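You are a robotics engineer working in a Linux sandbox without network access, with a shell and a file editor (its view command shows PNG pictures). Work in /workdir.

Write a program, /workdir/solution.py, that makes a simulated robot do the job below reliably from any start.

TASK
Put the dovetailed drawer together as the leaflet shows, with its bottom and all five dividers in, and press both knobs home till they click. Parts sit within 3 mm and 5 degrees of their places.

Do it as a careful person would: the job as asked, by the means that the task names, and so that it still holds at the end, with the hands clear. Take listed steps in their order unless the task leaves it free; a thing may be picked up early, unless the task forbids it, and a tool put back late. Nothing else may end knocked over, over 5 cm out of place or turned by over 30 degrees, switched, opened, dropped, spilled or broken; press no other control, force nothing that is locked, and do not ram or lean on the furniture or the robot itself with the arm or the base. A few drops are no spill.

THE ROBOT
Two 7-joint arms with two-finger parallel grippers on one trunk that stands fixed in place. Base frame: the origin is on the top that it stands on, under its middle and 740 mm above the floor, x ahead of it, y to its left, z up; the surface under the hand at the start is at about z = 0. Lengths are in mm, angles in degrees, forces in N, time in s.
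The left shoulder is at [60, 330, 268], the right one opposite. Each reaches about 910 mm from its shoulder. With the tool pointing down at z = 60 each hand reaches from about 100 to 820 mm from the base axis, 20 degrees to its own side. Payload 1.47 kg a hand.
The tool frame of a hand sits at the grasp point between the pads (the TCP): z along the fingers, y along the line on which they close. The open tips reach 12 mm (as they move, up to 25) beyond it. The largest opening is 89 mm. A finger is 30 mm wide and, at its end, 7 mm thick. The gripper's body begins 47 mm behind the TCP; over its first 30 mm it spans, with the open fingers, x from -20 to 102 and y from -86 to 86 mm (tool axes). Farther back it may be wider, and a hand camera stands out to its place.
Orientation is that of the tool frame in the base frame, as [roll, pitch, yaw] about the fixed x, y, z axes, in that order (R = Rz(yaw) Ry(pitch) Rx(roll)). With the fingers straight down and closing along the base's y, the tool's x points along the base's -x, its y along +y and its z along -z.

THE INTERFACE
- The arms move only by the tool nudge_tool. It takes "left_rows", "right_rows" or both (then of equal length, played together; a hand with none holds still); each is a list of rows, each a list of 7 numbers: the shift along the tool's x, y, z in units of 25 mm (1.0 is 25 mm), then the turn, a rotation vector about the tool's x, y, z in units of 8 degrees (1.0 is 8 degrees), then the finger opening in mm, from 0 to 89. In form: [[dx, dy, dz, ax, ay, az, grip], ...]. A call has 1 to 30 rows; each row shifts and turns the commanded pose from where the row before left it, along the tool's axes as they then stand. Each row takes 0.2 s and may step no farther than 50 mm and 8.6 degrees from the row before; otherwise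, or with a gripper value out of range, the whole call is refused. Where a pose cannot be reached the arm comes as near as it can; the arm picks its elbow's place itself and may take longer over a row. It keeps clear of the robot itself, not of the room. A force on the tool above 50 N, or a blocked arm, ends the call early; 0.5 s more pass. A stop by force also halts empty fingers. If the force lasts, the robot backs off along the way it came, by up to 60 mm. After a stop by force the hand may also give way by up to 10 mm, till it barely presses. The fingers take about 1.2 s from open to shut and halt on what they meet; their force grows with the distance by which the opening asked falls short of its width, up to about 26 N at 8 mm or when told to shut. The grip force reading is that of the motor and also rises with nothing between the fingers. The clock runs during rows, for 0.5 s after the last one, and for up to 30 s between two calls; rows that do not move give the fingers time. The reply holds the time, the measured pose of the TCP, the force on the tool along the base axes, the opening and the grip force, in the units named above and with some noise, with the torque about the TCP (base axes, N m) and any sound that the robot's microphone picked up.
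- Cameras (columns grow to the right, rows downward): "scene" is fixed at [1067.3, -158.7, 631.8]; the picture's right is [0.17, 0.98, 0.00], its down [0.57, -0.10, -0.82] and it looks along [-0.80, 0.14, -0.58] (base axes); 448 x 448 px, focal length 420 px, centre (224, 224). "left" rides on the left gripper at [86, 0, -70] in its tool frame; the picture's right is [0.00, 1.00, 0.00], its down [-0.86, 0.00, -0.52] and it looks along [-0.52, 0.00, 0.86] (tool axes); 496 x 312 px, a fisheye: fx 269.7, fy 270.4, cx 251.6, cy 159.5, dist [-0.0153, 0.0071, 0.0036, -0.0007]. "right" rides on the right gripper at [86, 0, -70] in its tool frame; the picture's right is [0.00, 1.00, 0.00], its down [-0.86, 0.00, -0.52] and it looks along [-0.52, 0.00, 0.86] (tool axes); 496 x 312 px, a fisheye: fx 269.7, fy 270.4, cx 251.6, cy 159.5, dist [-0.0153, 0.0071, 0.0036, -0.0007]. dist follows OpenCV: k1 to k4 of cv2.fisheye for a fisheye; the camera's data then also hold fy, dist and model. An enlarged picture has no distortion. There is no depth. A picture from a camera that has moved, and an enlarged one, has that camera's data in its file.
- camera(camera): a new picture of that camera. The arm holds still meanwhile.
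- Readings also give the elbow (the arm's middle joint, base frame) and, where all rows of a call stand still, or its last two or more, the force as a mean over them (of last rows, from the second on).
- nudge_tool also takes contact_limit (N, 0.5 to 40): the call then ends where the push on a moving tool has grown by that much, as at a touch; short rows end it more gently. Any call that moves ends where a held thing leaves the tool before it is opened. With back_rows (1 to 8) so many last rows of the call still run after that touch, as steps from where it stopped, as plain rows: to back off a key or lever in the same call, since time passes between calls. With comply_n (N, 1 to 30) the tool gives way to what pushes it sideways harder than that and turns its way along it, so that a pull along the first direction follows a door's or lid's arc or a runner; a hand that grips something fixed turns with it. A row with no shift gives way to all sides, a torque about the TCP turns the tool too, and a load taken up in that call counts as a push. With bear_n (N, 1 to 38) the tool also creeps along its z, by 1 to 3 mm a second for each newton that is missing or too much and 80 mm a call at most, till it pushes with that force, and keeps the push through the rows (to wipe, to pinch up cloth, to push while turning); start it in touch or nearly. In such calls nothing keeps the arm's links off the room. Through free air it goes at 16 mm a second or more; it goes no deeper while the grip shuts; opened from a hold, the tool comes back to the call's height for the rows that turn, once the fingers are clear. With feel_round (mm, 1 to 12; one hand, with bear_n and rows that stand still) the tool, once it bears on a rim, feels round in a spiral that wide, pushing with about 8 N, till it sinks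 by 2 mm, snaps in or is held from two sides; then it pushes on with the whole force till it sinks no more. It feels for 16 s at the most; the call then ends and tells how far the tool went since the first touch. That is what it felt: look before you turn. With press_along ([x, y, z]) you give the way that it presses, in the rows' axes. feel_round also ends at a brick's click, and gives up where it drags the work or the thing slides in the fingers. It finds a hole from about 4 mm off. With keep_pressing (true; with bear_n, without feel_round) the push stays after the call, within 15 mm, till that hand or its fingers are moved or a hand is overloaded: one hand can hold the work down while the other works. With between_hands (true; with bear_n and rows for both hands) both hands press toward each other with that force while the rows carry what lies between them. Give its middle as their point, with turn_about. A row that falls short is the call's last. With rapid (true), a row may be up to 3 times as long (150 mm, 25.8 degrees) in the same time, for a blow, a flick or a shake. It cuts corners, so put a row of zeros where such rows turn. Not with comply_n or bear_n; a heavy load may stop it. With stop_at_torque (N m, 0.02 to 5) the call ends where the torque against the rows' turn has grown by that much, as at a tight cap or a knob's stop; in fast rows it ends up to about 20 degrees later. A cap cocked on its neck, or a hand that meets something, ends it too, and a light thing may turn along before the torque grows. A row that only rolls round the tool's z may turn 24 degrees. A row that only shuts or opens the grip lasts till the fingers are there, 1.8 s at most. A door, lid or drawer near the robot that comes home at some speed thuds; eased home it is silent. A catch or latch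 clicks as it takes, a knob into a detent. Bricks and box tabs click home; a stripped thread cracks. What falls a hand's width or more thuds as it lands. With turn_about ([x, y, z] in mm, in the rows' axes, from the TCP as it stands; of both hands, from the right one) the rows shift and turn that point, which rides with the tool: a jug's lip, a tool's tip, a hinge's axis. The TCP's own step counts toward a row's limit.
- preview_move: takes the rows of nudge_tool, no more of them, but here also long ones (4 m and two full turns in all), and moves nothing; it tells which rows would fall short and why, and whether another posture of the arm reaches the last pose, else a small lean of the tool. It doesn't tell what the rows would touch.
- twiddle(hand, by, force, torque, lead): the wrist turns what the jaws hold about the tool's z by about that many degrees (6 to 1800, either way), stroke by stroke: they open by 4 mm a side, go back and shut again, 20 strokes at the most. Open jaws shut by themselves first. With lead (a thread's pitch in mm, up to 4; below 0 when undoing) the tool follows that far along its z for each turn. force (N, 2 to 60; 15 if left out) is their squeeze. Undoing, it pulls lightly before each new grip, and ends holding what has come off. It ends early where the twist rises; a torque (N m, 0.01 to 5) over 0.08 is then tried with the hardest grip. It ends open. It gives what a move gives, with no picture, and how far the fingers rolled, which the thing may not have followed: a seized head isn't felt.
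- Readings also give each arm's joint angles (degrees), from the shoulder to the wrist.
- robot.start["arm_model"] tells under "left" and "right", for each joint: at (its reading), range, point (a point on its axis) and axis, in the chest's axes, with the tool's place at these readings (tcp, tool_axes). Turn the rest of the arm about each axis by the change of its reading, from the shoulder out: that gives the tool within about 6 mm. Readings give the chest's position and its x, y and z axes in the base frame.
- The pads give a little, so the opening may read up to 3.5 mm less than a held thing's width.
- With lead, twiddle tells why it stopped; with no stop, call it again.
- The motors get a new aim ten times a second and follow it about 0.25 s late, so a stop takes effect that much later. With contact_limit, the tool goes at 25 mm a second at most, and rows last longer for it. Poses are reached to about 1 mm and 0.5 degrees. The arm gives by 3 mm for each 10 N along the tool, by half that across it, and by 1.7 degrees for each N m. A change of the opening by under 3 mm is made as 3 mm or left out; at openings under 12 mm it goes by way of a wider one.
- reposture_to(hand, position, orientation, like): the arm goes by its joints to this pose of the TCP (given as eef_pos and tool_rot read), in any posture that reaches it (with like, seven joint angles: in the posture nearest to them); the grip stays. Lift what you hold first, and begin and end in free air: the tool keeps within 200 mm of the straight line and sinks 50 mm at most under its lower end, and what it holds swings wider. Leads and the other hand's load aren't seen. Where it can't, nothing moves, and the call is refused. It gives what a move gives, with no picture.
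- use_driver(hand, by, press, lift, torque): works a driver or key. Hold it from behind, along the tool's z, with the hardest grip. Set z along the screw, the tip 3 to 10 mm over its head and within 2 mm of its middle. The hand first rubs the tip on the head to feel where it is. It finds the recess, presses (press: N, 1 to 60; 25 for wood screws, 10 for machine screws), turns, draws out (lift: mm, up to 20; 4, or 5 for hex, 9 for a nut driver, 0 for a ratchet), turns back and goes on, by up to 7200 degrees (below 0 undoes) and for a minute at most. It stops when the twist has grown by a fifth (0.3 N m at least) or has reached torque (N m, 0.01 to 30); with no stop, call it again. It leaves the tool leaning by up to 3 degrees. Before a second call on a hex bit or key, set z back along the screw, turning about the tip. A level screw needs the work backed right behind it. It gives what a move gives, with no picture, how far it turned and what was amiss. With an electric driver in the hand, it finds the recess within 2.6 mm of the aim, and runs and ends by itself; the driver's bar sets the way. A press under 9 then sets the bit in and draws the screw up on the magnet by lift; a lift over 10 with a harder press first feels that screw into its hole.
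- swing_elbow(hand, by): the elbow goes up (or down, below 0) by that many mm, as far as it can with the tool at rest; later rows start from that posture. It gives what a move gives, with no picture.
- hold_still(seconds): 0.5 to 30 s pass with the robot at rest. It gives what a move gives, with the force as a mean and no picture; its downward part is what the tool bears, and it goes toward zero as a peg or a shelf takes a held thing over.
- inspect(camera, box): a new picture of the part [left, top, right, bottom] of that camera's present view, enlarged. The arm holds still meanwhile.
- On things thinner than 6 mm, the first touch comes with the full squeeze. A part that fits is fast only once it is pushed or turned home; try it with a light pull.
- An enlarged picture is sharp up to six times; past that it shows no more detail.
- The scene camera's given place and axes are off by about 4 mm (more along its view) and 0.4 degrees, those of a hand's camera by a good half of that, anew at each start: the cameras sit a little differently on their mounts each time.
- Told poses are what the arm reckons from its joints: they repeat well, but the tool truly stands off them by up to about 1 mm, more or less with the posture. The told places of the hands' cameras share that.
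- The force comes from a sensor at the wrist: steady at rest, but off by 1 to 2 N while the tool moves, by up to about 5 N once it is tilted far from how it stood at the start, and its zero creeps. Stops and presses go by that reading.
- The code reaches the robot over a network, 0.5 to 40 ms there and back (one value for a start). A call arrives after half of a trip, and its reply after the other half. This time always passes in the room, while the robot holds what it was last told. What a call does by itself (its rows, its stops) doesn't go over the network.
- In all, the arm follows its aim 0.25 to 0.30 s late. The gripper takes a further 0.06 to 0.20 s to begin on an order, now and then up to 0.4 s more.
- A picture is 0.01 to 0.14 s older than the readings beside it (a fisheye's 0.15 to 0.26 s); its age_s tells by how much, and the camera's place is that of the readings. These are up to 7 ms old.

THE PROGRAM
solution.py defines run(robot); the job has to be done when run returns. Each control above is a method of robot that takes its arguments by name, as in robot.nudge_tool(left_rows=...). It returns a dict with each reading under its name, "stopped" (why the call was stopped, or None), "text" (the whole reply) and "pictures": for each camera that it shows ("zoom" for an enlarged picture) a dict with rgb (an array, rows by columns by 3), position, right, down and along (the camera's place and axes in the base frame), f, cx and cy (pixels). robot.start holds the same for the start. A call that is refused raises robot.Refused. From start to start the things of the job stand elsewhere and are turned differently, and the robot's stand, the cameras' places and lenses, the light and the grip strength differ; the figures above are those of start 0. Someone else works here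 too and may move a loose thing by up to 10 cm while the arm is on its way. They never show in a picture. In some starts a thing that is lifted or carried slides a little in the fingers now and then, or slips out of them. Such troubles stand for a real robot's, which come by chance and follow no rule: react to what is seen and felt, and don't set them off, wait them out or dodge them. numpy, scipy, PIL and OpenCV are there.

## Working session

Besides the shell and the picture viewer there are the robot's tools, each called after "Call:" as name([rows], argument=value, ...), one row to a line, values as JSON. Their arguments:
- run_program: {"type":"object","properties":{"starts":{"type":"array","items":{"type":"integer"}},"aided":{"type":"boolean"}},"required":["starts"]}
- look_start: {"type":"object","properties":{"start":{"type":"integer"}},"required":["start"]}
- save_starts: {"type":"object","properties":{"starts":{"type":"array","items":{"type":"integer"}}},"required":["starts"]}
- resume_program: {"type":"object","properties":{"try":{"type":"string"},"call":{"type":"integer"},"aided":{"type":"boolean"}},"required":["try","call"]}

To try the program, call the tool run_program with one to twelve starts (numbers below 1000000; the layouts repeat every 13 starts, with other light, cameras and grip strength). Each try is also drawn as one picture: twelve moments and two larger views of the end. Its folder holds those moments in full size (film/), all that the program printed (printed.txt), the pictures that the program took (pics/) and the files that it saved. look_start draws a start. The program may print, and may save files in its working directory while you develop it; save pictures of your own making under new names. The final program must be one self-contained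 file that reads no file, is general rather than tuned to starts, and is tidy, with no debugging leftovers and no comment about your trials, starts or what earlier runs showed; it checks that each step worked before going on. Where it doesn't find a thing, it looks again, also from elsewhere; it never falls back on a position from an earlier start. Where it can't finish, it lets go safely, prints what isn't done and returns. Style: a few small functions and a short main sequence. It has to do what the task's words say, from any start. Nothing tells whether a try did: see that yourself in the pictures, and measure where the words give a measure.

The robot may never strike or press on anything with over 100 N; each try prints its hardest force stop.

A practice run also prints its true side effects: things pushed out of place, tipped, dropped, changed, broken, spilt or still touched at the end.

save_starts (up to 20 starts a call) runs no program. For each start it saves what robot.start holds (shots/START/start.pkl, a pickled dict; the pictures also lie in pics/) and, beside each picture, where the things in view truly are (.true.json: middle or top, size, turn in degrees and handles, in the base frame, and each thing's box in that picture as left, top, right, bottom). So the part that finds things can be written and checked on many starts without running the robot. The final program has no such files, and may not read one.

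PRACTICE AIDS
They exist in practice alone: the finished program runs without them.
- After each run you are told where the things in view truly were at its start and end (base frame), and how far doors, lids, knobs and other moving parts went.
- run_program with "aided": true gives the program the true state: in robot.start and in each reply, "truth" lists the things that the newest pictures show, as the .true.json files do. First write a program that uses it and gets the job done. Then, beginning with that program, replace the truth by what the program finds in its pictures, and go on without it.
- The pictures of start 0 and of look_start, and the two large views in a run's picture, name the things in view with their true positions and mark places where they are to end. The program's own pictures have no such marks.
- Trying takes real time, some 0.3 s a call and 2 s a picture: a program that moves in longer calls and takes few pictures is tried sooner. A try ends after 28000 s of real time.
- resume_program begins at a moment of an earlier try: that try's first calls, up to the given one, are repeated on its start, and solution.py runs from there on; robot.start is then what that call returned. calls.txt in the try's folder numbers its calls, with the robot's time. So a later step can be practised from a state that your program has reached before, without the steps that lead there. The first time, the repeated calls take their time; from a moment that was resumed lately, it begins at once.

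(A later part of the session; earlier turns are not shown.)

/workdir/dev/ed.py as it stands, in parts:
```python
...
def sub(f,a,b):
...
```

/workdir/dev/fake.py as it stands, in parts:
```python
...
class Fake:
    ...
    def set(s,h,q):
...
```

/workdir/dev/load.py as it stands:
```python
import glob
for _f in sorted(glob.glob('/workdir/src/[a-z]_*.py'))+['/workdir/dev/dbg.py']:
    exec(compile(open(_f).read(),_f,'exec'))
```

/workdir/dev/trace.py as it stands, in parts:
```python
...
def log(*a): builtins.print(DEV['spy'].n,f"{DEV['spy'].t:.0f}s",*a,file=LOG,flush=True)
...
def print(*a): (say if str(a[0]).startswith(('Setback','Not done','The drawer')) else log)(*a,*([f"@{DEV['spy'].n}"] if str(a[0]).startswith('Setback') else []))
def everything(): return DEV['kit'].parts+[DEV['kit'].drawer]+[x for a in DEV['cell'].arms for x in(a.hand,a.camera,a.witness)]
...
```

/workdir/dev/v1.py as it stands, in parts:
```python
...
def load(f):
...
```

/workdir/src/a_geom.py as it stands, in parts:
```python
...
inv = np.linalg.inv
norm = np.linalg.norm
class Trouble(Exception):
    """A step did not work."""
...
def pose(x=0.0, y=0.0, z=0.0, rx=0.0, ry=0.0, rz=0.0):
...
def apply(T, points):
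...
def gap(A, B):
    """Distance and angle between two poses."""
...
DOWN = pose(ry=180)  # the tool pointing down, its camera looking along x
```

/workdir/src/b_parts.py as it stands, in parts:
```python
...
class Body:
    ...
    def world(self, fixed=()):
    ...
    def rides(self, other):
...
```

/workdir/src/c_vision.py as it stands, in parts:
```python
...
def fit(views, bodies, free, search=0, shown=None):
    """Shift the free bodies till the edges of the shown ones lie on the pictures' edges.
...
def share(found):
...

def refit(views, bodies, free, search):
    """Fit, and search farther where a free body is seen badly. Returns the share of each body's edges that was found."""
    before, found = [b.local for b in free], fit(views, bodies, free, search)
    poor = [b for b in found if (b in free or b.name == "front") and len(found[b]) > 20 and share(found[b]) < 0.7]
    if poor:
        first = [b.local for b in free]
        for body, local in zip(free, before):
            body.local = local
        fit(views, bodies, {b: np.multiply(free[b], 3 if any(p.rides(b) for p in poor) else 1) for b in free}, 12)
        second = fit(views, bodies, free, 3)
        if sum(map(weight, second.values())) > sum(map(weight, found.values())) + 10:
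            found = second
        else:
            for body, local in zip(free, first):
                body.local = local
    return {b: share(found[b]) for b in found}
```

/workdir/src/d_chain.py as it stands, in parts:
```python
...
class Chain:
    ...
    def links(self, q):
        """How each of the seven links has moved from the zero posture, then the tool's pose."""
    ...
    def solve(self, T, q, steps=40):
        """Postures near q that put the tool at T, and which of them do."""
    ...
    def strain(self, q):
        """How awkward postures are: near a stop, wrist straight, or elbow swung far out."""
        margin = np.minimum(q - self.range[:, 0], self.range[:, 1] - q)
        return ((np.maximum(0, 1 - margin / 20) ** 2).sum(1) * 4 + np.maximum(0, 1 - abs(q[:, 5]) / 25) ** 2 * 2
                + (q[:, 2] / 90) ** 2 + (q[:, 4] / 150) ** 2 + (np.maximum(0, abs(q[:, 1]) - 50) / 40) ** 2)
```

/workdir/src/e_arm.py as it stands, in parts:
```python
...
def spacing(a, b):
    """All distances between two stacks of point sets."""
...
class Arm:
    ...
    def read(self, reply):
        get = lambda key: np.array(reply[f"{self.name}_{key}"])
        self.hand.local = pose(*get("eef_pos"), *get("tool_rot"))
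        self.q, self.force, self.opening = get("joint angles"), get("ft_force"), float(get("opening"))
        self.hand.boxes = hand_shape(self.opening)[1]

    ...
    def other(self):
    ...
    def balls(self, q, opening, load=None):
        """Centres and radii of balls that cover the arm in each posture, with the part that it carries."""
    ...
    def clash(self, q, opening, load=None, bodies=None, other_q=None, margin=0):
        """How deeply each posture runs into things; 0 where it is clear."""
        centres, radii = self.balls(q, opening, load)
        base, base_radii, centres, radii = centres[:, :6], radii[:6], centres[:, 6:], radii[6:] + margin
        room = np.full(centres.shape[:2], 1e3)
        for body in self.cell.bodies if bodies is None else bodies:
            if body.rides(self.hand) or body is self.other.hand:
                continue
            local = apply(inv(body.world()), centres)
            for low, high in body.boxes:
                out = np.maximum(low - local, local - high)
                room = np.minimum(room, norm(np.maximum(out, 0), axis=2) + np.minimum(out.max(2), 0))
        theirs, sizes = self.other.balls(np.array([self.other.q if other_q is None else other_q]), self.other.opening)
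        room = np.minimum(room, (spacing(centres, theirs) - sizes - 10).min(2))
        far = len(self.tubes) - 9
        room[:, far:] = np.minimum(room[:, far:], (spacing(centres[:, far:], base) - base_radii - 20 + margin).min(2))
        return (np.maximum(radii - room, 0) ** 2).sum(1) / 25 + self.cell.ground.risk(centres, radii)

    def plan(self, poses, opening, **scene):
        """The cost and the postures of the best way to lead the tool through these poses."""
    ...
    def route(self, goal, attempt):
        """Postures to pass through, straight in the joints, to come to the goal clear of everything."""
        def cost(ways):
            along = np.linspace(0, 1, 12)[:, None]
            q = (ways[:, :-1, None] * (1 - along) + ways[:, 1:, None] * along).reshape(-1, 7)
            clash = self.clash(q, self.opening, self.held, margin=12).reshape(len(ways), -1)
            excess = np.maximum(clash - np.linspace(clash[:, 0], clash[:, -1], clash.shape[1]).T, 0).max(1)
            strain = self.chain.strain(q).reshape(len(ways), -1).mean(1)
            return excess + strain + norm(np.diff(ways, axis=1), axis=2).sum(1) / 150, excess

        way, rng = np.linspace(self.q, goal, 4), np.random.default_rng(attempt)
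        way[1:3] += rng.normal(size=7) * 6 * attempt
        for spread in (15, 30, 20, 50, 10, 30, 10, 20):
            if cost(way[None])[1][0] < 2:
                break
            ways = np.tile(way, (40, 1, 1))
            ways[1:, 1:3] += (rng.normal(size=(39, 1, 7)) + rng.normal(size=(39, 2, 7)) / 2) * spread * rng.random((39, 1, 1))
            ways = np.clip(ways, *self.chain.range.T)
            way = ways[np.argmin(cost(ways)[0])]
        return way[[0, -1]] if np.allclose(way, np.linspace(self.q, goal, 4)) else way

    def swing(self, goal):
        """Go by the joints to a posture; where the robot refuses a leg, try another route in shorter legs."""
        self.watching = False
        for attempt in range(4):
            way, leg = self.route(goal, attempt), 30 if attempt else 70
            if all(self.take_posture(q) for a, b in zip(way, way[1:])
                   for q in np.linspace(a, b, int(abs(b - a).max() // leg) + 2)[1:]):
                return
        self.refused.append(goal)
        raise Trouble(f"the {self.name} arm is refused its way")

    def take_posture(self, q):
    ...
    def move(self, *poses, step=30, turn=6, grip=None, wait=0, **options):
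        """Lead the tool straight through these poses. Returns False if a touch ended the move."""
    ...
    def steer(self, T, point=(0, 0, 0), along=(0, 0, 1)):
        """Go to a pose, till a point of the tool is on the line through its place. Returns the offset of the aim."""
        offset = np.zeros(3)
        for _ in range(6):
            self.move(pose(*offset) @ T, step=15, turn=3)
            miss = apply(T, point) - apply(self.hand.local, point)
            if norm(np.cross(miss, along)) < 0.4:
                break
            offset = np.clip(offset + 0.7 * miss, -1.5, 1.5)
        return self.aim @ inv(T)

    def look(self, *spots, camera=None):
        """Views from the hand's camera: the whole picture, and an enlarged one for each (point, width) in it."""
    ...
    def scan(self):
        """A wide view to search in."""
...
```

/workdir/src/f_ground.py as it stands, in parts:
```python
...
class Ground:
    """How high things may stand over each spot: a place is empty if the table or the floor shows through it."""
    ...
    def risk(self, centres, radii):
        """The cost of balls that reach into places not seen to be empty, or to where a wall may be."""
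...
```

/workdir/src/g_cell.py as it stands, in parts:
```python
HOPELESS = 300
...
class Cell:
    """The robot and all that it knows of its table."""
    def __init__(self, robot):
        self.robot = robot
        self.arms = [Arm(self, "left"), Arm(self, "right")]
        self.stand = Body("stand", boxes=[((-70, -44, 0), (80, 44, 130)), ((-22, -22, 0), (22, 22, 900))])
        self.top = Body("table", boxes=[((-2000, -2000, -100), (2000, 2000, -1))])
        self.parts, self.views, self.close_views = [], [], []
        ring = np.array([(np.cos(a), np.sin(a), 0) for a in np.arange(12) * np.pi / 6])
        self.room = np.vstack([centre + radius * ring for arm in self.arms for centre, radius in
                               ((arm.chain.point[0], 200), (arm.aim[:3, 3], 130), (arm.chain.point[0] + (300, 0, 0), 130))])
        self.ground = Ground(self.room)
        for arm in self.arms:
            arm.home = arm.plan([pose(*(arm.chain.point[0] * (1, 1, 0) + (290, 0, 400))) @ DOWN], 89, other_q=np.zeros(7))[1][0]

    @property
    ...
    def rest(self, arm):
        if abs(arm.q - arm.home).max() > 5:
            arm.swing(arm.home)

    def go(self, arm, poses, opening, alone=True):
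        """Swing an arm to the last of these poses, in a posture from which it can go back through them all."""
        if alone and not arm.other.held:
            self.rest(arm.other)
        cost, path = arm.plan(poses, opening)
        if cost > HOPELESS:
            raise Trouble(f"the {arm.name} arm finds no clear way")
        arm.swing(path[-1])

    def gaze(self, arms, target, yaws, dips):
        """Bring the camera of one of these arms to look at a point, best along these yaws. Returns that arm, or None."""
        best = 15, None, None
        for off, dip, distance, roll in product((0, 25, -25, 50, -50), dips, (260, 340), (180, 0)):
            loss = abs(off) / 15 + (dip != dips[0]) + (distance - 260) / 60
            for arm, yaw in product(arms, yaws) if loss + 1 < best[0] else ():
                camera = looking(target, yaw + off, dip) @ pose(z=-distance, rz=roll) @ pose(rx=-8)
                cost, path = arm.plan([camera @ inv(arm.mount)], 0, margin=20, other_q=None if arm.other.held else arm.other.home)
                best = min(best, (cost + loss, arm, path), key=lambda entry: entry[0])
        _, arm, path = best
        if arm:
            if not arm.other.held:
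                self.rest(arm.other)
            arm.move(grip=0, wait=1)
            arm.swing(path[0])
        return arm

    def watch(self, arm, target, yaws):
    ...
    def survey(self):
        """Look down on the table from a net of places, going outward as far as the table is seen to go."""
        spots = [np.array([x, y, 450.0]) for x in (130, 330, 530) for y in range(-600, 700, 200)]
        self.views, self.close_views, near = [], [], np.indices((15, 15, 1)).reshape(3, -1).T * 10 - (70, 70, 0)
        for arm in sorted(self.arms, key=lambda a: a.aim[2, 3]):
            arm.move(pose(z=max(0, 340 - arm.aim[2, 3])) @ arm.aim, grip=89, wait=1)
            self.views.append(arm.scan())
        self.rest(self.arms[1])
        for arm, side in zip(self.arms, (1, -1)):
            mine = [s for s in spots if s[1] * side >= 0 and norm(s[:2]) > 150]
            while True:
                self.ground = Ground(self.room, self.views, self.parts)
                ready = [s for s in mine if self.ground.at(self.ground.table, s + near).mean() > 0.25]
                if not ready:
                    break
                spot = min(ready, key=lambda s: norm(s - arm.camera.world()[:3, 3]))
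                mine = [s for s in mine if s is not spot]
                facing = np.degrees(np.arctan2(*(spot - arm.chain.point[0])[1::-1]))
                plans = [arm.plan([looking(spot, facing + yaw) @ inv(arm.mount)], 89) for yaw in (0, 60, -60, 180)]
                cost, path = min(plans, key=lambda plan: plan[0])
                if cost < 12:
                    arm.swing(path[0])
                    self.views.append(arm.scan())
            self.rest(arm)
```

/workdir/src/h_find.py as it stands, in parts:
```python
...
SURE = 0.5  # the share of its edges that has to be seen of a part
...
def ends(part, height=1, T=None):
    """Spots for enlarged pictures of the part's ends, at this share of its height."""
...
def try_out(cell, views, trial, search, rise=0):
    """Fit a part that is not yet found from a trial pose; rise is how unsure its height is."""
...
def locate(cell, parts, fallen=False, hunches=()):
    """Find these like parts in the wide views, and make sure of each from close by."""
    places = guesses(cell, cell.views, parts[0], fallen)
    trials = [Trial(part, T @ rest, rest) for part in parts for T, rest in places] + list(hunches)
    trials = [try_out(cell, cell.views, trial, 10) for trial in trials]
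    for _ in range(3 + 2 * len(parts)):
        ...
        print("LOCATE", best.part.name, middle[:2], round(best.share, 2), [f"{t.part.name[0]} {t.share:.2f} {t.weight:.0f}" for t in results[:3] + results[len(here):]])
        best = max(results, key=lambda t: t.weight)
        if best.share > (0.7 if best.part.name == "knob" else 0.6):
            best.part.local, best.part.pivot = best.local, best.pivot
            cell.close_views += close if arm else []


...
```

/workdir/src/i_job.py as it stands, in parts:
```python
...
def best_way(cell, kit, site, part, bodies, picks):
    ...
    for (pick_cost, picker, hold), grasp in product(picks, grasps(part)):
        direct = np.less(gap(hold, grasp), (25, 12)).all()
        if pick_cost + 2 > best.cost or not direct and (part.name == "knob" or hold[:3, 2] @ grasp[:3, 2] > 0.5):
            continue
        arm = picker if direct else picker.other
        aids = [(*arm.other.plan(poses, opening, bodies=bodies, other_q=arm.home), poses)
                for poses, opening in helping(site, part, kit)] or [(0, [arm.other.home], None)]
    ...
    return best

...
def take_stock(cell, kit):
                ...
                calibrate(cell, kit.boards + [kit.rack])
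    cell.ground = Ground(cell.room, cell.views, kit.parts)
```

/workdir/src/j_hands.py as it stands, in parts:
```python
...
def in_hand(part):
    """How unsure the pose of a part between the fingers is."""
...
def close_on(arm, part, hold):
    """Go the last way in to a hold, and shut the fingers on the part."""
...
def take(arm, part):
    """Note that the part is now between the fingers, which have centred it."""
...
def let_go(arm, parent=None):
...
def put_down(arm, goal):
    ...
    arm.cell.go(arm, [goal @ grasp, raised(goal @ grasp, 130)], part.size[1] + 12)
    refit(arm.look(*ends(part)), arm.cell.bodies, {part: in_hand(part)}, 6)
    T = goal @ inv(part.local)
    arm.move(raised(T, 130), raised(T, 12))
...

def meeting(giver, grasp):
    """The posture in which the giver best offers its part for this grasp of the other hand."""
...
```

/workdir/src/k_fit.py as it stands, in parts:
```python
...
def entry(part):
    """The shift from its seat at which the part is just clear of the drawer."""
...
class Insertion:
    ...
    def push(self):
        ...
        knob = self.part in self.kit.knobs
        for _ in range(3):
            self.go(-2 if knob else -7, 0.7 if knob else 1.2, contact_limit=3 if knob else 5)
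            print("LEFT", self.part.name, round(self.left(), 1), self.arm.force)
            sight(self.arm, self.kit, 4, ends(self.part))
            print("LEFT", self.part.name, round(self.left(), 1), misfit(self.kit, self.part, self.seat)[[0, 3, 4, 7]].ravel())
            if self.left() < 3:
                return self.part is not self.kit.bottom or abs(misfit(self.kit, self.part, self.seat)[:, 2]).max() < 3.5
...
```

```bash
cd /workdir && cat > dev/ref.py <<'E'
import os; os.environ['OPENBLAS_NUM_THREADS']='1'
exec(open('/workdir/dev/load.py').read()); exec(open('/workdir/dev/fake.py').read())
import re
np.set_printoptions(precision=0,suppress=True,linewidth=200)
for d in sys.argv[1:]:
    D='/workdir/runs/'+d; c=Cell(Fake(pickle.load(open(D+'/start.pkl','rb')))); A={a.name[0]:a for a in c.arms}; seen=set(); last={}
    for l in open(D+'/log.txt'):
        m=re.search(r'(repos|nudge) ([lr]) .*pos \[(.*?)\] rot \[(.*?)\]',l)
        if m: last[m[2]]=pose(*map(float,m[3].split()),*map(float,m[4].split()))
        if 'REFUSED reposture' not in l: continue
        g,q=[np.array(x.split(),float) for x in re.findall(r'\[(.*?)\]',l)]
        h=min(A,key=lambda h:norm(A[h].chain.links(q[None])[0,7,:3,3]-last[h][:3,3]) if h in last else 1e9); a=A[h]
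        key=(h,tuple(np.round(g/6)))
        if key in seen: continue
        seen.add(key)
        oq=a.other.chain.solve(last[a.other.name[0]],a.other.home[None])[0]
        P=np.linspace(q,g,12); C,R=a.balls(P,14); O,S=a.other.balls(oq,14)
        oth=(spacing(C[:,6:],O)-S-R[6:,None]).min((1,2))
        pole=(np.hypot(C[...,0],C[...,1])-22-R).min(1)
        far=len(a.tubes)-3
        own=(spacing(C[:,far:],C[:,:6])-R[:6]-R[far:,None]).min((1,2))
        print(d[-2:],l.split()[0],h,g,'tcp',a.chain.links(g[None])[0,7,:3,3],'other',last[a.other.name[0]][:3,3],'| oth',np.array([oth[0],oth.min(),oth[-1]]),'pole',np.array([pole[0],pole.min(),pole[-1]]),'own',np.array([own[0],own.min(),own[-1]]))
E
python3 dev/ref.py 027_start39 027_start40 027_start41 027_start42 026_start28 | sed -E 's/\. / /g; s/\.\]/]/g; s/ +/ /g'
```

```text
39 240 l [75 25 -2 89 1 66 -2] tcp [ 223 -240 195] other [ 350 -329 400] | oth [285 14 14] pole [226 70 70] own [308 308 427]
39 254 l [ 5 -11 18 104 12 77 88] tcp [467 101 396] other [ 350 -329 400] | oth [ 8 8 313] pole [110 110 233] own [466 366 366]
39 254 l [45 13 10 90 10 62 41] tcp [ 385 -182 322] other [ 350 -329 400] | oth [ 8 8 68] pole [110 110 174] own [466 460 460]
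39 254 l [40 6 1 82 12 65 37] tcp [491 -92 460] other [ 350 -329 400] | oth [ 8 6 180] pole [110 110 213] own [466 466 471]
39 254 l [47 -6 8 91 -8 79 40] tcp [364 -66 454] other [ 350 -329 400] | oth [ 8 -0 125] pole [110 110 154] own [466 406 406]
39 263 l [ 51 28 30 88 -15 67 8] tcp [ 225 -240 195] other [ 350 -329 400] | oth [181 15 15] pole [209 105 105] own [393 393 440]
39 434 l [ 97 28 -29 88 14 67 -10] tcp [ 224 -240 195] other [ 350 -330 400] | oth [304 15 15] pole [238 40 40] own [281 281 415]
39 604 l [ 33 37 55 87 -31 72 18] tcp [ 224 -240 195] other [ 349 -330 400] | oth [304 14 14] pole [239 141 141] own [280 280 446]
39 777 l [-79 -29 145 88 18 68 -12] tcp [ 225 -240 196] other [ 350 -330 400] | oth [58 15 15] pole [57 28 33] own [400 400 442]
39 1078 r [ 85 7 0 114 -0 59 -118] tcp [ 97 165 198] other [349 330 400] | oth [101 12 12] pole [97 12 12] own [339 339 374]
39 1078 r [ 70 8 8 112 7 56 -84] tcp [155 188 210] other [349 330 400] | oth [101 36 36] pole [97 58 58] own [339 339 389]
39 1202 r [ 74 10 8 109 -2 60 60] tcp [135 181 198] other [350 330 400] | oth [319 29 29] pole [179 34 34] own [348 348 390]
39 1326 r [ 55 8 32 114 -5 60 -114] tcp [ 96 165 198] other [350 330 400] | oth [158 12 12] pole [137 19 19] own [365 344 344]
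39 1327 r [ 52 12 28 108 1 60 -94] tcp [147 190 209] other [350 330 400] | oth [84 37 37] pole [104 63 63] own [386 381 381]
39 1460 r [ 51 12 33 109 -8 61 64] tcp [135 181 198] other [350 330 400] | oth [321 29 29] pole [181 47 47] own [347 347 376]
40 810 r [ 97 -10 -60 160 -18 78 38] tcp [ 162 -302 74] other [350 330 400] | oth [395 353 353] pole [210 203 203] own [118 18 18]
40 1129 r [ -95 -42 -14 181 37 85 -140] tcp [ 210 -418 140] other [350 329 400] | oth [356 206 206] pole [220 70 70] own [32 21 21]
40 2574 r [-57 -38 20 181 45 76 -34] tcp [ 195 -293 71] other [350 330 400] | oth [275 220 220] pole [143 80 80] own [62 6 6]
40 2578 r [ -90 -25 3 181 57 94 -104] tcp [ 271 -353 162] other [350 330 400] | oth [301 271 271] pole [161 130 130] own [27 22 22]
41 775 l [143 59 -45 101 -26 87 134] tcp [150 -98 102] other [302 -32 125] | oth [ 43 -79 65] pole [ 91 -62 35] own [464 317 317]
41 786 l [134 30 -38 112 -30 92 127] tcp [161 -46 169] other [302 -32 125] | oth [-39 -42 29] pole [-39 -60 -40] own [200 200 253]
41 786 l [126 21 -23 95 -10 106 112] tcp [ 16 -62 230] other [302 -32 125] | oth [-39 -81 -75] pole [-39 -56 -23] own [200 200 281]
41 786 l [131 -7 5 110 -34 86 120] tcp [-141 -56 346] other [302 -32 125] | oth [-39 -42 35] pole [-39 -60 75] own [200 200 320]
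42 142 r [ 37 -42 7 181 48 71 6] tcp [ 55 -145 95] other [350 330 400] | oth [331 324 348] pole [186 105 105] own [261 43 43]
42 223 l [137 8 -11 100 -42 94 124] tcp [ -65 -124 327] other [375 -58 143] | oth [343 51 51] pole [101 16 76] own [348 332 332]
42 223 l [127 -20 15 93 -41 100 114] tcp [-117 7 575] other [375 -58 143] | oth [343 301 301] pole [101 39 39] own [348 348 348]
42 226 l [147 52 -48 106 -35 83 133] tcp [ 148 -120 141] other [375 -58 143] | oth [ 83 -71 -57] pole [113 34 34] own [312 312 312]
42 231 l [133 -14 -8 107 -13 93 80] tcp [-109 -12 374] other [374 -58 243] | oth [129 122 182] pole [118 24 24] own [352 287 287]
42 824 l [ 29 -66 55 90 -42 85 140] tcp [-93 58 722] other [271 -71 125] | oth [292 292 360] pole [62 44 59] own [333 333 428]
42 987 l [ 20 18 114 181 66 148 161] tcp [-59 403 438] other [ 350 -330 400] | oth [200 200 223] pole [114 114 144] own [98 18 18]
42 988 l [-17 29 101 167 50 89 132] tcp [-159 229 243] other [ 350 -330 400] | oth [190 190 225] pole [43 17 33] own [61 48 48]
42 989 l [-32 23 98 162 43 139 144] tcp [-26 252 393] other [ 350 -330 400] | oth [188 188 243] pole [17 17 75] own [30 26 32]
42 989 l [-12 -3 84 154 35 136 149] tcp [-49 242 311] other [ 350 -330 400] | oth [188 188 190] pole [17 16 68] own [30 29 29]
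42 1001 l [ 45 -67 54 102 -18 70 139] tcp [-155 12 628] other [272 -70 125] | oth [291 289 340] pole [ 62 10 106] own [333 333 396]
42 1005 l [-23 -62 25 80 -1 78 151] tcp [178 132 805] other [272 -70 225] | oth [397 219 219] pole [171 12 12] own [488 413 413]
42 1189 r [ 79 -34 -7 147 -7 114 49] tcp [ 116 -248 254] other [273 -68 126] | oth [ 16 -39 -39] pole [147 78 78] own [52 12 12]
42 1191 r [108 -11 -27 78 11 176 43] tcp [ 86 -231 590] other [273 -68 126] | oth [ 78 78 128] pole [102 46 46] own [136 136 198]
28 1017 l [ 0 -17 70 135 -18 24 98] tcp [ 261 -148 232] other [ 350 -330 400] | oth [40 40 41] pole [52 48 48] own [276 276 328]
28 1017 l [-14 1 86 133 3 64 102] tcp [157 -14 128] other [ 350 -330 400] | oth [ 40 40 109] pole [52 52 82] own [276 251 251]
```

```bash
cd /workdir && awk '$1+0>=372 && $1+0<=470' runs/027_start44/log.txt | grep -vE 'repos| (front|left side|right side|back) [01]' | sed -E 's/ +/ /g; s/\[ /[/g; s/moved //g; s/limNone //; s/(left|right) side: [^;]*;//g; s/ M \[[^]]*\]//' | cut -c1-150
```

```text
374 560s FIT#21 3 views; bottom: [0.2 0.4 0.7 0.2 -0. 0. ];
374 560s bottom 0.76 err [0.1 -0.5 -1.3] yaw 0.4 tilt 93
375 561s nudge r n1 pos [391.2 167. 190.1] rot [-176.8 0.2 -59.8] F [0.5 0.5 -0.4] o 23.2 
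376 564s nudge r n11 lim5 pos [392.2 167.5 160.2] rot [-176.8 0.2 -59.8] F [0.2 0.6 -0.1] o 23.2 
377 564s nudge r n1 pos [392.2 167.8 160. ] rot [-176.8 0.2 -59.8] F [0.2 0.3 -0.2] o 23.2 
378 565s nudge r n1 pos [391.7 166.8 159.8] rot [-176.9 0.2 -59.8] F [0.2 0.3 -0.2] o 23.2 
379 566s nudge r n1 pos [392.2 167.8 159.8] rot [-176.8 0.2 -59.8] F [0.2 0.2 -0.2] o 23.2 
380 567s nudge r n1 pos [393.2 167.3 159.8] rot [-176.8 0.2 -59.8] F [0.2 0.2 -0.2] o 23.2 
381 567s nudge r n1 pos [391.7 166.7 159.6] rot [-176.9 0.2 -59.8] F [0.1 0.3 -0.3] o 23.2 
382 568s nudge r n1 pos [392.4 167.9 159.5] rot [-176.8 0.2 -59.8] F [0.2 0.3 -0.4] o 23.2 
383 570s nudge r n1 pos [392.2 167.8 159.3] rot [-176.6 -0.2 -59.7] F [-0.1 0.1 -0.3] o 4.8 
384 571s nudge r n5 pos [390.6 166.2 184.9] rot [-176.6 -0.2 -59.8] F [0.1 0.3 -1.2] o 4.8 
385 572s nudge r n1 pos [389.9 165.7 199. ] rot [-176.6 -0.2 -59.8] F [0.2 0.4 -1.3] o 4.8 
385 572s << pick right bottom 
385 572s >> hand_over right
385 572s >> meeting right
385 572s << meeting right 
389 578s nudge l n1 pos [349.8 329.9 400. ] rot [-179.9 0.2 -179.8] F [0. -0.6 -0.3] o 22.8 
395 589s nudge l n1 pos [399.3 144.9 320.6] rot [-177.4 -89.8 -92.5] F [-1.1 0.8 0.2] o 22.8 
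399 590s FIT#22 3 views; bottom: [-0. 4.9 -0.1 0.5 -0.4 1.1];
399 590s bottom 0.62 err [-40.1 3.9 -18.8] yaw -27.2 tilt 90
399 590s FIT#23 3 views; bottom: [0.7 -4.9 -4.2 -0.7 1.2 -0.7];
399 590s bottom 0.46 err [-37.1 -4.8 -23.4] yaw 34.1 tilt 90
399 590s FIT#24 3 views; bottom: [0. 0. -0.3 0. 0. -0. ];
399 590s bottom 0.43 err [-37.1 -4.8 -23.7] yaw 33.7 tilt 90
400 591s nudge l n2 pos [396.4 110.3 321.3] rot [127.6 -89. -38.2] F [-1.4 0.8 0. ] o 22.8 
404 592s FIT#25 3 views; bottom: [-0.1 0.2 0.2 -0.1 -0.5 -0. ];
404 592s bottom 0.61 err [-40.8 4.2 -18.7] yaw 44.6 tilt 90
404 592s FIT#26 3 views; bottom: [-0.4 0.2 4.9 -0.1 -1.9 -0. ];
404 592s bottom 0.65 err [-42.8 4.2 -13.4] yaw 23.7 tilt 90
404 592s FIT#27 3 views; bottom: [0.1 -0. 0.1 -0. -0.1 0. ];
404 592s bottom 0.65 err [-42.8 4.2 -13.2] yaw 23.3 tilt 90
405 594s nudge l n1 pos [396.4 103.7 322.9] rot [123. -88.6 -33.7] F [-1.6 0.8 -0.4] o 22.8 
406 596s nudge l n10 lim5 pos [396.4 79.4 322.3] rot [141.9 -88.4 -52.4] F [-1.2 0.9 0.3] o 22.8 stopped in row 10 (left hand): the force on the tool 
406 596s Setback: the fingers meet something on their way to the bottom. @406
406 596s >> stand_clear
407 598s nudge l n7 pos [396.9 179.2 324.5] rot [140.9 -88.4 -51.3] F [-1. 0.6 0.2] o 22.8 
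408 600s nudge r n7 pos [400.3 -177. 279. ] rot [-160.4 89.8 -70.5] F [0.2 -0.1 -0.9] o 4.8 
415 613s << stand_clear 
415 613s >> slide_in_bottom bottom
415 613s >> hand_over right
415 613s >> meeting right
415 613s << meeting right 
418 620s nudge l n1 pos [349.7 330.6 400.2] rot [179.9 0.3 179.8] F [-0.6 -0.8 -0.1] o 22.8 
424 630s nudge l n1 pos [398.1 144.6 323.2] rot [131.4 -88.4 -41.8] F [-1.3 0.6 0.3] o 22.8 
428 631s FIT#28 3 views; bottom: [0.1 0.5 -0.3 -0.1 -0.4 0.5];
428 631s bottom 0.59 err [-41.7 4.3 -18.1] yaw -43.9 tilt 90
428 631s FIT#29 3 views; bottom: [-0.2 0.5 -0.4 -0.1 -2.1 0.5];
428 631s bottom 0.57 err [-44.4 4.4 -17.5] yaw 26.0 tilt 90
428 631s FIT#30 3 views; bottom: [0.2 -0. -0.2 -0. 0.4 -0. ];
428 631s bottom 0.58 err [-43.6 4.4 -17.9] yaw 28.9 tilt 90
429 632s nudge l n2 pos [397.5 109.7 323.5] rot [136.2 -87.8 -46.5] F [-0.9 0.7 0.1] o 22.8 
433 633s FIT#31 3 views; bottom: [-1.3 0. 0.5 0.1 -0.3 -0.1];
433 633s bottom 0.64 err [-43.5 4.3 -17.5] yaw 38.7 tilt 90
433 633s FIT#32 3 views; bottom: [-1.6 0. 1.9 0.1 -1.7 -0.1];
433 633s bottom 0.66 err [-45.5 4.3 -15.5] yaw 24.9 tilt 90
433 633s FIT#33 3 views; bottom: [-0. -0. -0.6 -0. 0. -0. ];
433 633s bottom 0.64 err [-45.5 4.3 -16.1] yaw 24.8 tilt 90
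434 634s nudge l n1 pos [397. 104.6 325.7] rot [137. -87.8 -47.2] F [-0.9 0.7 0.1] o 22.8 
435 637s nudge l n10 lim5 pos [398. 75.5 325.1] rot [137.8 -87.7 -47.9] F [-0.8 3.8 0.8] o 22.8 
436 638s nudge l n1 pos [398. 75.4 325.2] rot [138.4 -87.7 -48.4] F [-0.9 3.7 0.7] o 22.8 
437 638s nudge l n1 pos [397.9 75.2 324.7] rot [138.9 -87.7 -48.9] F [-1. 4.2 1. ] o 22.8 
438 640s nudge l n1 pos [398.6 75. 324.8] rot [151.6 -87.7 -61.3] F [1.3 3.1 0.4] o 5.1 
439 641s nudge r n1 pos [401.4 -73.9 278.3] rot [-94.1 90. -4. ] F [0.2 -0.3 -0.1] o 16.7 
440 642s nudge r n3 pos [401.7 -144.3 278. ] rot [101.1 90. -168.9] F [0.4 -0.1 -0.5] o 16.7 
440 642s << hand_over right 
445 651s nudge r n1 pos [350.2 -330.2 400. ] rot [-179.8 0.1 180. ] F [0.2 0.2 -0.4] o 35.9 
449 656s FIT#34 1 views; drawer: [0.2 -0.1 -0.2 -0. -0. 0. ];  
450 658s nudge r n4 pos [300.3 -133.6 86.9] rot [179.7 0.1 0.3] F [-0.2 0.3 -0.4] o 35.9 
451 660s nudge r n10 lim5 pos [300.6 -133.2 56.5] rot [179.8 0. 0.3] F [0.1 0.2 -0.3] o 35.9 
452 661s nudge r n1 pos [300.7 -133.2 56.6] rot [179.8 -0.1 0.3] F [0.3 0.3 -0.1] o 35.9 
453 662s nudge r n1 pos [300.7 -133.1 56.6] rot [179.8 -0.1 0.3] F [0.3 0.3 0. ] o 35.9 
454 663s nudge r n1 pos [300.4 -134. 56.5] rot [179.8 -0.1 0.3] F [0. 0.2 -0.3] o 35.9 
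455 664s nudge r n1 pos [300.4 -134. 57.7] rot [179.8 -0.1 0.3] F [0.2 0.2 -0.2] o 35.9 
456 664s nudge r n1 pos [300.9 -133.2 56.9] rot [179.8 -0.1 0.3] F [0. 0.3 -0.3] o 35.9 
457 665s nudge r n1 pos [300.7 -133.4 56.7] rot [179.8 -0.1 0.3] F [-0.1 0.3 -0.2] o 35.9 
458 666s nudge r n1 pos [299.6 -133.2 56.7] rot [179.8 -0.1 0.3] F [-0.3 -0.5 1. ] o 18.1 
459 671s nudge r n21 pos [300.6 -172.8 49.4] rot [-140.1 -0.1 0.3] F [0. -0.9 -0.7] o 18.1 
467 673s FIT#35 6 views; drawer: [-1.6 0.3 0.2 0.4 -0.2 -0.2]; witness: [0.3 1.5 1.3 -0.7 -0.1 -0. ];   bottom: [0.1 0.9 1.8 0.1 0.3 0.2];
467 673s bottom 0.41 err [-44.2 1.2 -17.7] yaw -26.0 tilt 40
467 673s FIT#36 6 views; drawer: [-1.7 -0.2 0. -0.3 -0.2 -0. ]; witness: [-0.4 -0.1 1. 0.2 0.2 0.4];   bottom: [-8.5 -0.2 9.7 -0.6 1.6 2.4];
467 673s bottom 0.35 err [-36.3 -1.5 -26.8] yaw -26.4 tilt 40
467 673s FIT#37 6 views; drawer: [-0. -0.5 -0.1 -0.2 -0. 0.2]; witness: [-0.2 0.3 0. -0. 0.3 -0.1];   bottom: [0.1 -0. -0.5 -0.1 -0.1 0.1];
467 673s bottom 0.39 err [-36.3 -1.6 -26.2] yaw -26.5 tilt 40
```

```bash
cd /workdir && grep -E 'LOCATE|Setback' runs/027_start41/log.txt | awk '$1+0>1060' | sed -E "s/ +/ /g; s/'//g" | cut -c1-150 | head -40; awk '$1+0>=1052 && $1+0<=1070' runs/027_start41/log.txt | grep -vE 'repos| (left side|right side|bottom|back|.* divider) [01]' | sed -E 's/ +/ /g; s/\[ /[/g; s/moved //g; s/limNone //; s/(left|right) side: [^;]*;//g; s/ M \[[^]]*\]//' | cut -c1-150
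```

```text
1070 1228s Setback: the knob is not in its seat. @1070
1156 1381s LOCATE drawer [255.2 19.4] 0.77 [d 0.81 523, d 0.81 523, d 0.81 523]
1166 1426s LOCATE knob [ 301.8 -173. ] 0.94 [k 0.90 111, k 0.90 111, k 0.90 110, k 0.90 112, k 0.90 112]
1173 1438s LOCATE knob [135.2 671.9] 0.65 [k 0.54 15, k 0.50 8, k 0.45 0, k 0.46 1]
1179 1448s LOCATE knob [137.1 554.6] 0.63 [k 0.44 -1, k 0.41 -8, k 0.37 -19, k 0.44 -3]
1189 1466s LOCATE knob [ 176.2 -309.9] 0.49 [k 0.35 -19, k 0.35 -21, k 0.33 -31, k 0.36 -18]
1200 1484s LOCATE knob [ 197.4 -231.5] 0.45 [k 0.42 -7, k 0.40 -14, k 0.36 -18, k 0.41 -11]
1205 1495s LOCATE knob [ 40.1 -498.4] 0.44 [k 0.00 -78, k 0.01 -88, k 0.00 -97, k 0.00 -77]
1213 1535s LOCATE knob [ 301.8 -173. ] 0.95 [k 0.90 112, k 0.90 110, k 0.90 110]
1400 1731s Setback: the knob does not go in. @1400
1408 1744s Setback: no arm can bring the knob to its place. @1408
1408 1744s Setback: no arm can bring the knob to its place. @1408
1420 1759s Setback: the knob is not where it was. @1420
1505 1909s LOCATE drawer [ 194.5 -168.4] 0.52 [d 0.48 47, d 0.24 -269, d 0.49 50, d 0.49 50]
1516 1926s LOCATE drawer [248.1 -53. ] 0.44 [d 0.54 111, d 0.56 147, d 0.56 147]
1523 1933s LOCATE drawer [ 311.7 -139.8] 0.33 [d 0.30 -197, d 0.10 -432, d 0.29 -212, d 0.29 -212]
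1532 1945s LOCATE drawer [286.5 735.4] 0.25 [d 0.16 -324, d 0.09 -492, d 0.16 -319, d 0.16 -319]
1538 1982s LOCATE knob [135.7 555.5] 0.72 [k 0.45 -0, k 0.45 -0, k 0.39 -13, k 0.44 -1, k 0.44 -1]
1543 1990s LOCATE knob [155. 675.9] 0.6 [k 0.43 -4, k 0.43 -4, k 0.40 -13, k 0.43 -5, k 0.43 -5]
1550 2005s LOCATE knob [540.8 237.5] 0.54 [k 0.46 1, k 0.36 -21, k 0.36 -21, k 0.44 -1, k 0.44 -1]
1559 2019s LOCATE knob [ 346. -102.] 0.51 [k 0.43 -4, k 0.43 -4, k 0.36 -20, k 0.42 -7, k 0.42 -7]
1569 2036s LOCATE knob [ 176.2 -309.6] 0.51 [k 0.35 -21, k 0.35 -21, k 0.34 -24, k 0.34 -24, k 0.34 -24]
1578 2057s LOCATE knob [ 38.8 -496.8] 0.45 [k 0.24 -36, k 0.24 -36, k 0.24 -37, k 0.25 -34, k 0.25 -34]
1587 2071s LOCATE knob [ 299.8 -172.2] 0.41 [k 0.18 -62, k 0.20 -59, k 0.20 -59, k 0.20 -59, k 0.20 -59]
1598 2114s LOCATE drawer [ 194.6 -168.4] 0.49 [d 0.49 55, d 0.23 -273, d 0.49 52, d 0.49 52]
1609 2128s LOCATE drawer [249.6 -53.9] 0.41 [d 0.52 86, d 0.55 127, d 0.55 127]
1616 2134s LOCATE drawer [ 312.4 -140.8] 0.32 [d 0.31 -186, d 0.08 -455, d 0.30 -196, d 0.30 -196]
1625 2146s LOCATE drawer [286.5 735.6] 0.27 [d 0.16 -323, d 0.10 -485, d 0.16 -327, d 0.16 -327]
1631 2183s LOCATE knob [135.7 555.5] 0.72 [k 0.45 1, k 0.45 1, k 0.39 -13, k 0.46 3, k 0.46 3]
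1636 2190s LOCATE knob [155. 675.9] 0.6 [k 0.40 -11, k 0.40 -11, k 0.38 -17, k 0.41 -9, k 0.41 -9]
1643 2204s LOCATE knob [540.8 237.5] 0.54 [k 0.46 2, k 0.35 -23, k 0.35 -23, k 0.45 0, k 0.45 0]
1652 2218s LOCATE knob [ 346. -102.] 0.51 [k 0.43 -5, k 0.43 -5, k 0.35 -22, k 0.43 -4, k 0.43 -4]
1662 2235s LOCATE knob [ 176.2 -309.6] 0.51 [k 0.35 -20, k 0.35 -20, k 0.33 -26, k 0.34 -22, k 0.34 -22]
1671 2254s LOCATE knob [ 38.8 -496.8] 0.45 [k 0.24 -36, k 0.24 -36, k 0.24 -37, k 0.26 -34, k 0.26 -34]
1680 2269s LOCATE knob [ 299.8 -172.2] 0.41 [k 0.16 -71, k 0.12 -84, k 0.12 -84, k 0.12 -84, k 0.12 -84]
1680 2269s Setback: the drawer is not to be seen. @1680
1770 2432s LOCATE drawer [249.1 -63.3] 0.73 [d 0.65 273, d 0.26 -229, d 0.65 272, d 0.65 272]
1777 2471s LOCATE knob [155.1 553. ] 0.61 [k 0.40 -13, k 0.40 -13, k 0.39 -14, k 0.37 -20, k 0.37 -20]
1788 2490s LOCATE knob [ 193.8 -227.5] 0.55 [k 0.36 -18, k 0.36 -18, k 0.36 -20, k 0.34 -22, k 0.34 -22]
1802 2515s LOCATE knob [136.1 675.4] 0.54 [k 0.33 -27, k 0.33 -27, k 0.32 -28, k 0.32 -30, k 0.32 -30]
1054 1204s FIT#107 1 views; drawer: [0.3 -2.1 -0.4 0. 0. -0.1];  
1054 1204s front 0.94 err [-0.5 -1.1 -0.2] yaw 0.1 tilt 90
1054 1204s knob 0.00 err [-0. 1. -0.2] yaw -0.9 tilt 90
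1055 1206s nudge r n3 pos [299.5 -128. 102.3] rot [179.8 -0.1 -91.9] F [0.8 0.5 1.4] o 0.0 
1056 1209s nudge r n15 lim6 pos [299. -127.1 42.5] rot [179.9 0. -91.9] F [1.3 0.5 1.3] o 0.0 
1057 1210s nudge r n1 pos [299.3 -124.2 42.3] rot [179.9 0. -91.9] F [0.9 0.3 1.3] o 0.0 
1062 1214s FIT#108 2 views; drawer: [-0.8 1.1 -0.2 -0. -0. 0.4];   knob: [-2.1 -0.1 0.1 -0. 0.6 -0.8];
1062 1214s front 0.96 err [-1.3 0. -0.4] yaw 0.5 tilt 90
1062 1214s knob 0.96 err [-0.1 1.5 -1. ] yaw -1.3 tilt 90
1063 1217s nudge l n4 pos [306.8 95.5 46.7] rot [179.9 0.1 88.2] F [-0.4 -2.3 0.5] o 0.0 
1064 1222s nudge l n27 lim24 pos [306.4 74.9 46.5] rot [-179.6 -0.5 89. ] F [-0.4 -2.1 0.8] o 0.0 stopped in row 24 (left hand): the force on the tool
1064 1222s KNOB 24 snap [-6.8 -0. 0.1] [-0.4 -2.1 0.8] [0.9 -1.9 2.2]
1065 1224s nudge l n6 pos [307.4 95.9 46.5] rot [179.6 0.4 88. ] F [-0.4 -2.6 0.7] o 0.0 
1066 1225s nudge r n6 pos [298.2 -134.2 172.1] rot [179.8 0.4 -92.2] F [0.9 1. 1. ] o 0.0 
1067 1226s nudge l n3 pos [305.8 96.4 117.1] rot [179.5 0.4 87.9] F [-0.4 -2.5 0.5] o 0.0 
1070 1228s FIT#109 2 views; drawer: [-0. 4.7 0.4 -0. -0. -0.3];   knob: [0. 0. 0. 0. 0. 0.];
1070 1228s front 0.97 err [-1.2 -0.2 0. ] yaw 0.2 tilt 90
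1070 1228s knob 0.00 err [0.7 1.7 0. ] yaw 0.2 tilt 90
1070 1228s Setback: the knob is not in its seat. @1070
1070 1228s >> stand_clear
```

```bash
cd /workdir && rm -rf /tmp/src_v4 && cp -r src /tmp/src_v4 && cat dev/ed.py && python3 - <<'E'
exec(open('/workdir/dev/ed.py').read())
# ---- chain
sub('d_chain','''        return ((np.maximum(0, 1 - margin / 20) ** 2).sum(1) * 4 + np.maximum(0, 1 - abs(q[:, 5]) / 25) ** 2 * 2
''','''        return ((np.maximum(0, 1 - margin / 20) ** 2 * 4 + np.maximum(0, 5 - margin) ** 2).sum(1)
                + np.maximum(0, 1 - abs(q[:, 5]) / 25) ** 2 * 2
''')
# ---- arm
sub('e_arm','''        self.q, self.force, self.opening = get("joint angles"), get("ft_force"), float(get("opening"))
''','''        self.q, self.opening = get("joint angles"), float(get("opening"))
        self.force, self.torque = get("ft_force"), 1000 * get("ft_torque")
''')
sub('e_arm','''        base, base_radii, centres, radii = centres[:, :6], radii[:6], centres[:, 6:], radii[6:] + margin
        room = np.full(centres.shape[:2], 1e3)
''','''        base, base_radii, centres, radii = centres[:, :6], radii[:6], centres[:, 6:], radii[6:]
        room = np.full(centres.shape[:2], 1e3)
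''')
sub('e_arm','''        room = np.minimum(room, (spacing(centres, theirs) - sizes - 10).min(2))
        far = len(self.tubes) - 9
        room[:, far:] = np.minimum(room[:, far:], (spacing(centres[:, far:], base) - base_radii - 20 + margin).min(2))
        return (np.maximum(radii - room, 0) ** 2).sum(1) / 25 + self.cell.ground.risk(centres, radii)
''','''        own = np.minimum((spacing(centres, theirs) - sizes).min(2) - 52, norm(centres[..., :2], axis=2) - 55)
        far = len(self.tubes) - 9
        own[:, far:] = np.minimum(own[:, far:], (spacing(centres[:, far:], base) - base_radii).min(2) - 35)
        return ((np.maximum(radii + margin - room, 0) ** 2).sum(1) / 25 + np.maximum(radii - own, 0).max(1) ** 2 / 4
                + self.cell.ground.risk(centres, radii + margin))
''')
sub('e_arm','''        """Postures to pass through, straight in the joints, to come to the goal clear of everything."""''',
'''        """Postures to pass through, straight in the joints, to come to the goal clear of everything; None if it finds none."""''')
sub('e_arm','''        way[1:3] += rng.normal(size=7) * 6 * attempt
''','''        if attempt:
            way[1:3] = (way[1:3] + attempt * self.home) / (1 + attempt) + rng.normal(size=7) * 5
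''')
sub('e_arm','''        return way[[0, -1]] if np.allclose(way, np.linspace(self.q, goal, 4)) else way
''','''        if cost(way[None])[1][0] < 25 * (1 + attempt):
            return way[[0, -1]] if np.allclose(way, np.linspace(self.q, goal, 4)) else way
''')
sub('e_arm','''        """Go by the joints to a posture; where the robot refuses a leg, try another route in shorter legs."""
        self.watching = False
        for attempt in range(4):
            way, leg = self.route(goal, attempt), 30 if attempt else 70
            if all(self.take_posture(q) for a, b in zip(way, way[1:])
                   for q in np.linspace(a, b, int(abs(b - a).max() // leg) + 2)[1:]):
                return
        self.refused.append(goal)
        raise Trouble(f"the {self.name} arm is refused its way")
''','''        """Go by the joints to a posture, by another route where the robot refuses one. Returns whether it got there."""
        self.watching = False
        for attempt in range(3):
            way, leg = self.route(goal, attempt), 35 if attempt else 70
            if way is not None and all(self.take_posture(q) for a, b in zip(way, way[1:])
                                       for q in np.linspace(a, b, int(abs(b - a).max() // leg) + 2)[1:]):
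                return True
        self.refused = self.refused[-3:] + [goal]
        return False
''')
sub('e_arm','''        for _ in range(6):
            self.move(pose(*offset) @ T, step=15, turn=3)
            miss = apply(T, point) - apply(self.hand.local, point)
            if norm(np.cross(miss, along)) < 0.4:
                break
            offset = np.clip(offset + 0.7 * miss, -1.5, 1.5)
''','''        for good in (0.4, 0.5, 0.6, 0.7, 0.8):
            self.move(pose(*offset) @ T, step=15, turn=3)
            miss = apply(T, point) - apply(self.hand.local, point)
            if norm(np.cross(miss, along)) < good:
                break
            offset = np.clip(offset + 0.5 * miss, -1.5, 1.5)
''')
# ---- cell
sub('g_cell','''        for arm in self.arms:
            arm.home = arm.plan([pose(*(arm.chain.point[0] * (1, 1, 0) + (290, 0, 400))) @ DOWN], 89, other_q=np.zeros(7))[1][0]
''','''        self.choose_homes([(0, 290, 400)])

    def choose_homes(self, places):
        """Give each arm the first of these resting places (turn outward, reach, height) that is clear, or else the last."""
        for arm in self.arms:
            shoulder = arm.chain.point[0]
            for turn, reach, height in places:
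                T = pose(*shoulder[:2], height, rz=turn * np.sign(shoulder[1])) @ pose(reach) @ DOWN
                cost, path = arm.plan([T], 89, other_q=np.zeros(7), margin=40)
                arm.home = arm.home if path is None else path[0]
                if cost < 3:
                    break
''')
sub('g_cell','''        if abs(arm.q - arm.home).max() > 5:
            arm.swing(arm.home)
''','''        if abs(arm.q - arm.home).max() > 5 and not arm.swing(arm.home):
            raise Trouble(f"the {arm.name} arm finds no way back")
''')
sub('g_cell','''        cost, path = arm.plan(poses, opening)
        if cost > HOPELESS:
            raise Trouble(f"the {arm.name} arm finds no clear way")
        arm.swing(path[-1])
''','''        for _ in range(3):
            cost, path = arm.plan(poses, opening)
            if cost < HOPELESS and arm.swing(path[-1]):
                return
        raise Trouble(f"the {arm.name} arm finds no clear way")
''')
sub('g_cell','''                best = min(best, (cost + loss, arm, path), key=lambda entry: entry[0])
        _, arm, path = best
        if arm:
            if not arm.other.held:
                self.rest(arm.other)
            arm.move(grip=0, wait=1)
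            arm.swing(path[0])
        return arm
''','''                if cost + loss < best[0] and (not arm.other.held or arm.route(path[0], 0) is not None):
                    best = cost + loss, arm, path
        _, arm, path = best
        if arm:
            if not arm.other.held:
                self.rest(arm.other)
            arm.move(grip=0, wait=1)
            return arm if arm.swing(path[0]) else None
''')
sub('g_cell','''                if cost < 12:
                    arm.swing(path[0])
                    self.views.append(arm.scan())
''','''                if cost < 12 and arm.swing(path[0]):
                    self.views.append(arm.scan())
''')
sub('i_job','''    cell.ground = Ground(cell.room, cell.views, kit.parts)
''','''    cell.ground = Ground(cell.room, cell.views, kit.parts)
    cell.choose_homes([(70, 290, 400), (45, 290, 400), (45, 220, 450), (25, 220, 450), (0, 220, 450), (0, 290, 400)])
''')
sub('i_job','''        direct = np.less(gap(hold, grasp), (25, 12)).all()
''','''        direct = np.less(gap(hold, grasp), (40, 40) if picker.held else (25, 12)).all()
''')
sub('i_job','''        arm = picker if direct else picker.other
''','''        arm, grasp = (picker, hold) if direct else (picker.other, grasp)
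''')
# ---- locate: look around the best
sub('h_find','''        best = max(results, key=lambda t: t.weight)
''','''        best = max(results, key=lambda t: t.weight)
        for x, y in ((9, 0), (-9, 0), (0, 9), (0, -9)) if 0.4 < best.share < 0.75 else ():
            results.append(try_out(cell, close, best._replace(local=pose(x, y) @ best.local), 6, 3))
        best = max(results, key=lambda t: t.weight)
''')
# ---- refit
s=open('src/c_vision.py').read(); i=s.index('def refit(')
open('src/c_vision.py','w').write(s[:i]+'''def refit(views, bodies, free, search, held=None):
    """Fit, and search farther where a free body is seen badly; a held one may have turned between the fingers.

    Returns the share of each body's edges that was found.
    """
    def lay(poses):
        for body, local in poses.items():
            body.local = local

    before, found = {b: b.local for b in free}, fit(views, bodies, free, search)
    poor = [b for b in found if (b in free or b.name == "front") and len(found[b]) > 20 and share(found[b]) < 0.7]
    wide = {b: np.multiply(free[b], 3 if any(p.rides(b) for p in poor) else 1) for b in free}
    best = sum(map(weight, found.values())) + 10, found, {b: b.local for b in free}
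    for turn in sorted(range(-42, 43, 7), key=abs) if held in poor else [0] if poor else []:
        lay(before)
        if turn:
            held.local = held.local @ inv(held.pivot) @ pose(ry=turn) @ held.pivot
        fit(views, bodies, wide, 12)
        found = fit(views, bodies, free, 3)
        if sum(map(weight, found.values())) > best[0] and (not turn or share(found[held]) > 0.7):
            best = sum(map(weight, found.values())), found, {b: b.local for b in free}
        if held in poor and share(best[1][held]) > 0.8:
            break
    lay(best[2])
    return {b: share(edges) for b, edges in best[1].items()}


''')
# ---- hands
sub('j_hands','''    refit(arm.look(*ends(part)), arm.cell.bodies, {part: in_hand(part)}, 6)
''','''    refit(arm.look(*ends(part)), arm.cell.bodies, {part: in_hand(part)}, 6, part)
''')
s=open('src/j_hands.py').read(); i=s.index('def meeting(')
open('src/j_hands.py','w').write(s[:i]+'''def way_to_take(T):
    """The poses of a hand that takes over at T: there, before it, and beside that, from where the part's face is seen."""
    return [T, T @ pose(z=-70), max((T @ pose(0, y, -70) for y in (-110, 110)), key=lambda U: U[2, 3] - U[0, 3] / 5)]


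def meeting(giver, grasp):
    """The posture in which the giver best offers its part for this grasp of the other hand."""
    part, taker, best = giver.held, giver.other, (HOPELESS, None)
    inward, overhang = -90 * np.sign(giver.chain.point[0, 1]), apply(part.pivot, part.middle)
    for place, turn, dip, roll in product(((400, 0, 300), (330, 0, 400), (470, 0, 380)), (0, 35, -35), (0, 45), range(0, 360, 90)):
        T = pose(*place, rz=inward + turn) @ pose(ry=90 + dip) @ pose(rz=roll) @ pose(*-(part.local @ grasp)[:3, 3] / 2)
        U, cost = T @ part.local @ grasp, abs(np.cross(overhang, T[2, :3])[1]) / 10
        if cost + 3 < best[0] and U[1, 2] * inward < 0 and U[2, 2] < 0.1:
            strain, path = giver.plan([T, T @ pose(z=-70)], giver.opening + 12, other_q=taker.home)
            if cost + strain < best[0]:
                cost += strain + taker.plan(way_to_take(U), part.size[1] + 18, other_q=path[0])[0]
                best = min(best, (cost, path[0]), key=lambda entry: entry[0])
    return best[1]


def hand_over(giver, grasp):
    """Pass the held part to the other hand."""
    part, taker, cell = giver.held, giver.other, giver.cell
    cell.rest(taker)
    posture, opening = meeting(giver, grasp), part.size[1] + 18
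    if posture is None or not giver.swing(posture):
        raise Trouble(f"the hands cannot meet with the {part.name}")
    taker.move(grip=opening, wait=1)
    cell.go(taker, way_to_take(part.world() @ grasp), opening)
    for back, search in ((70, 8), (36, 4), (30, 3)):
        views = taker.look(*ends(part))
        if refit(views, cell.bodies, {part: (2, 2, 2, 0.5, 1, 0.5)}, search, part if back == 70 else None)[part] < SURE:
            raise Trouble(f"the {part.name} cannot be made out between the fingers")
        taker.move(part.world() @ grasp @ pose(z=-back))
    close_on(taker, part, grasp)
    let_go(giver)
    take(taker, part)
    giver.move(giver.aim @ pose(z=-70))


''')
E
```

```text
"""editing helpers that warn instead of stopping"""
def sub(f,a,b):
    s=open(f).read()
    if a not in s: print('MISSING',f,a[:70]); return
    open(f,'w').write(s.replace(a,b,1))
def cut(f,a,b,new):
    s=open(f).read()
    if a not in s or (b and b not in s[s.index(a):]): print('MISSING',f,a[:70]); return
    i=s.index(a); j=s.index(b,i) if b else len(s); open(f,'w').write(s[:i]+new+s[j:])Traceback (most recent call last):
  File "<stdin>", line 3, in <module>
  File "<string>", line 3, in sub
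FileNotFoundError: [Errno 2] No such file or directory: 'd_chain'
```

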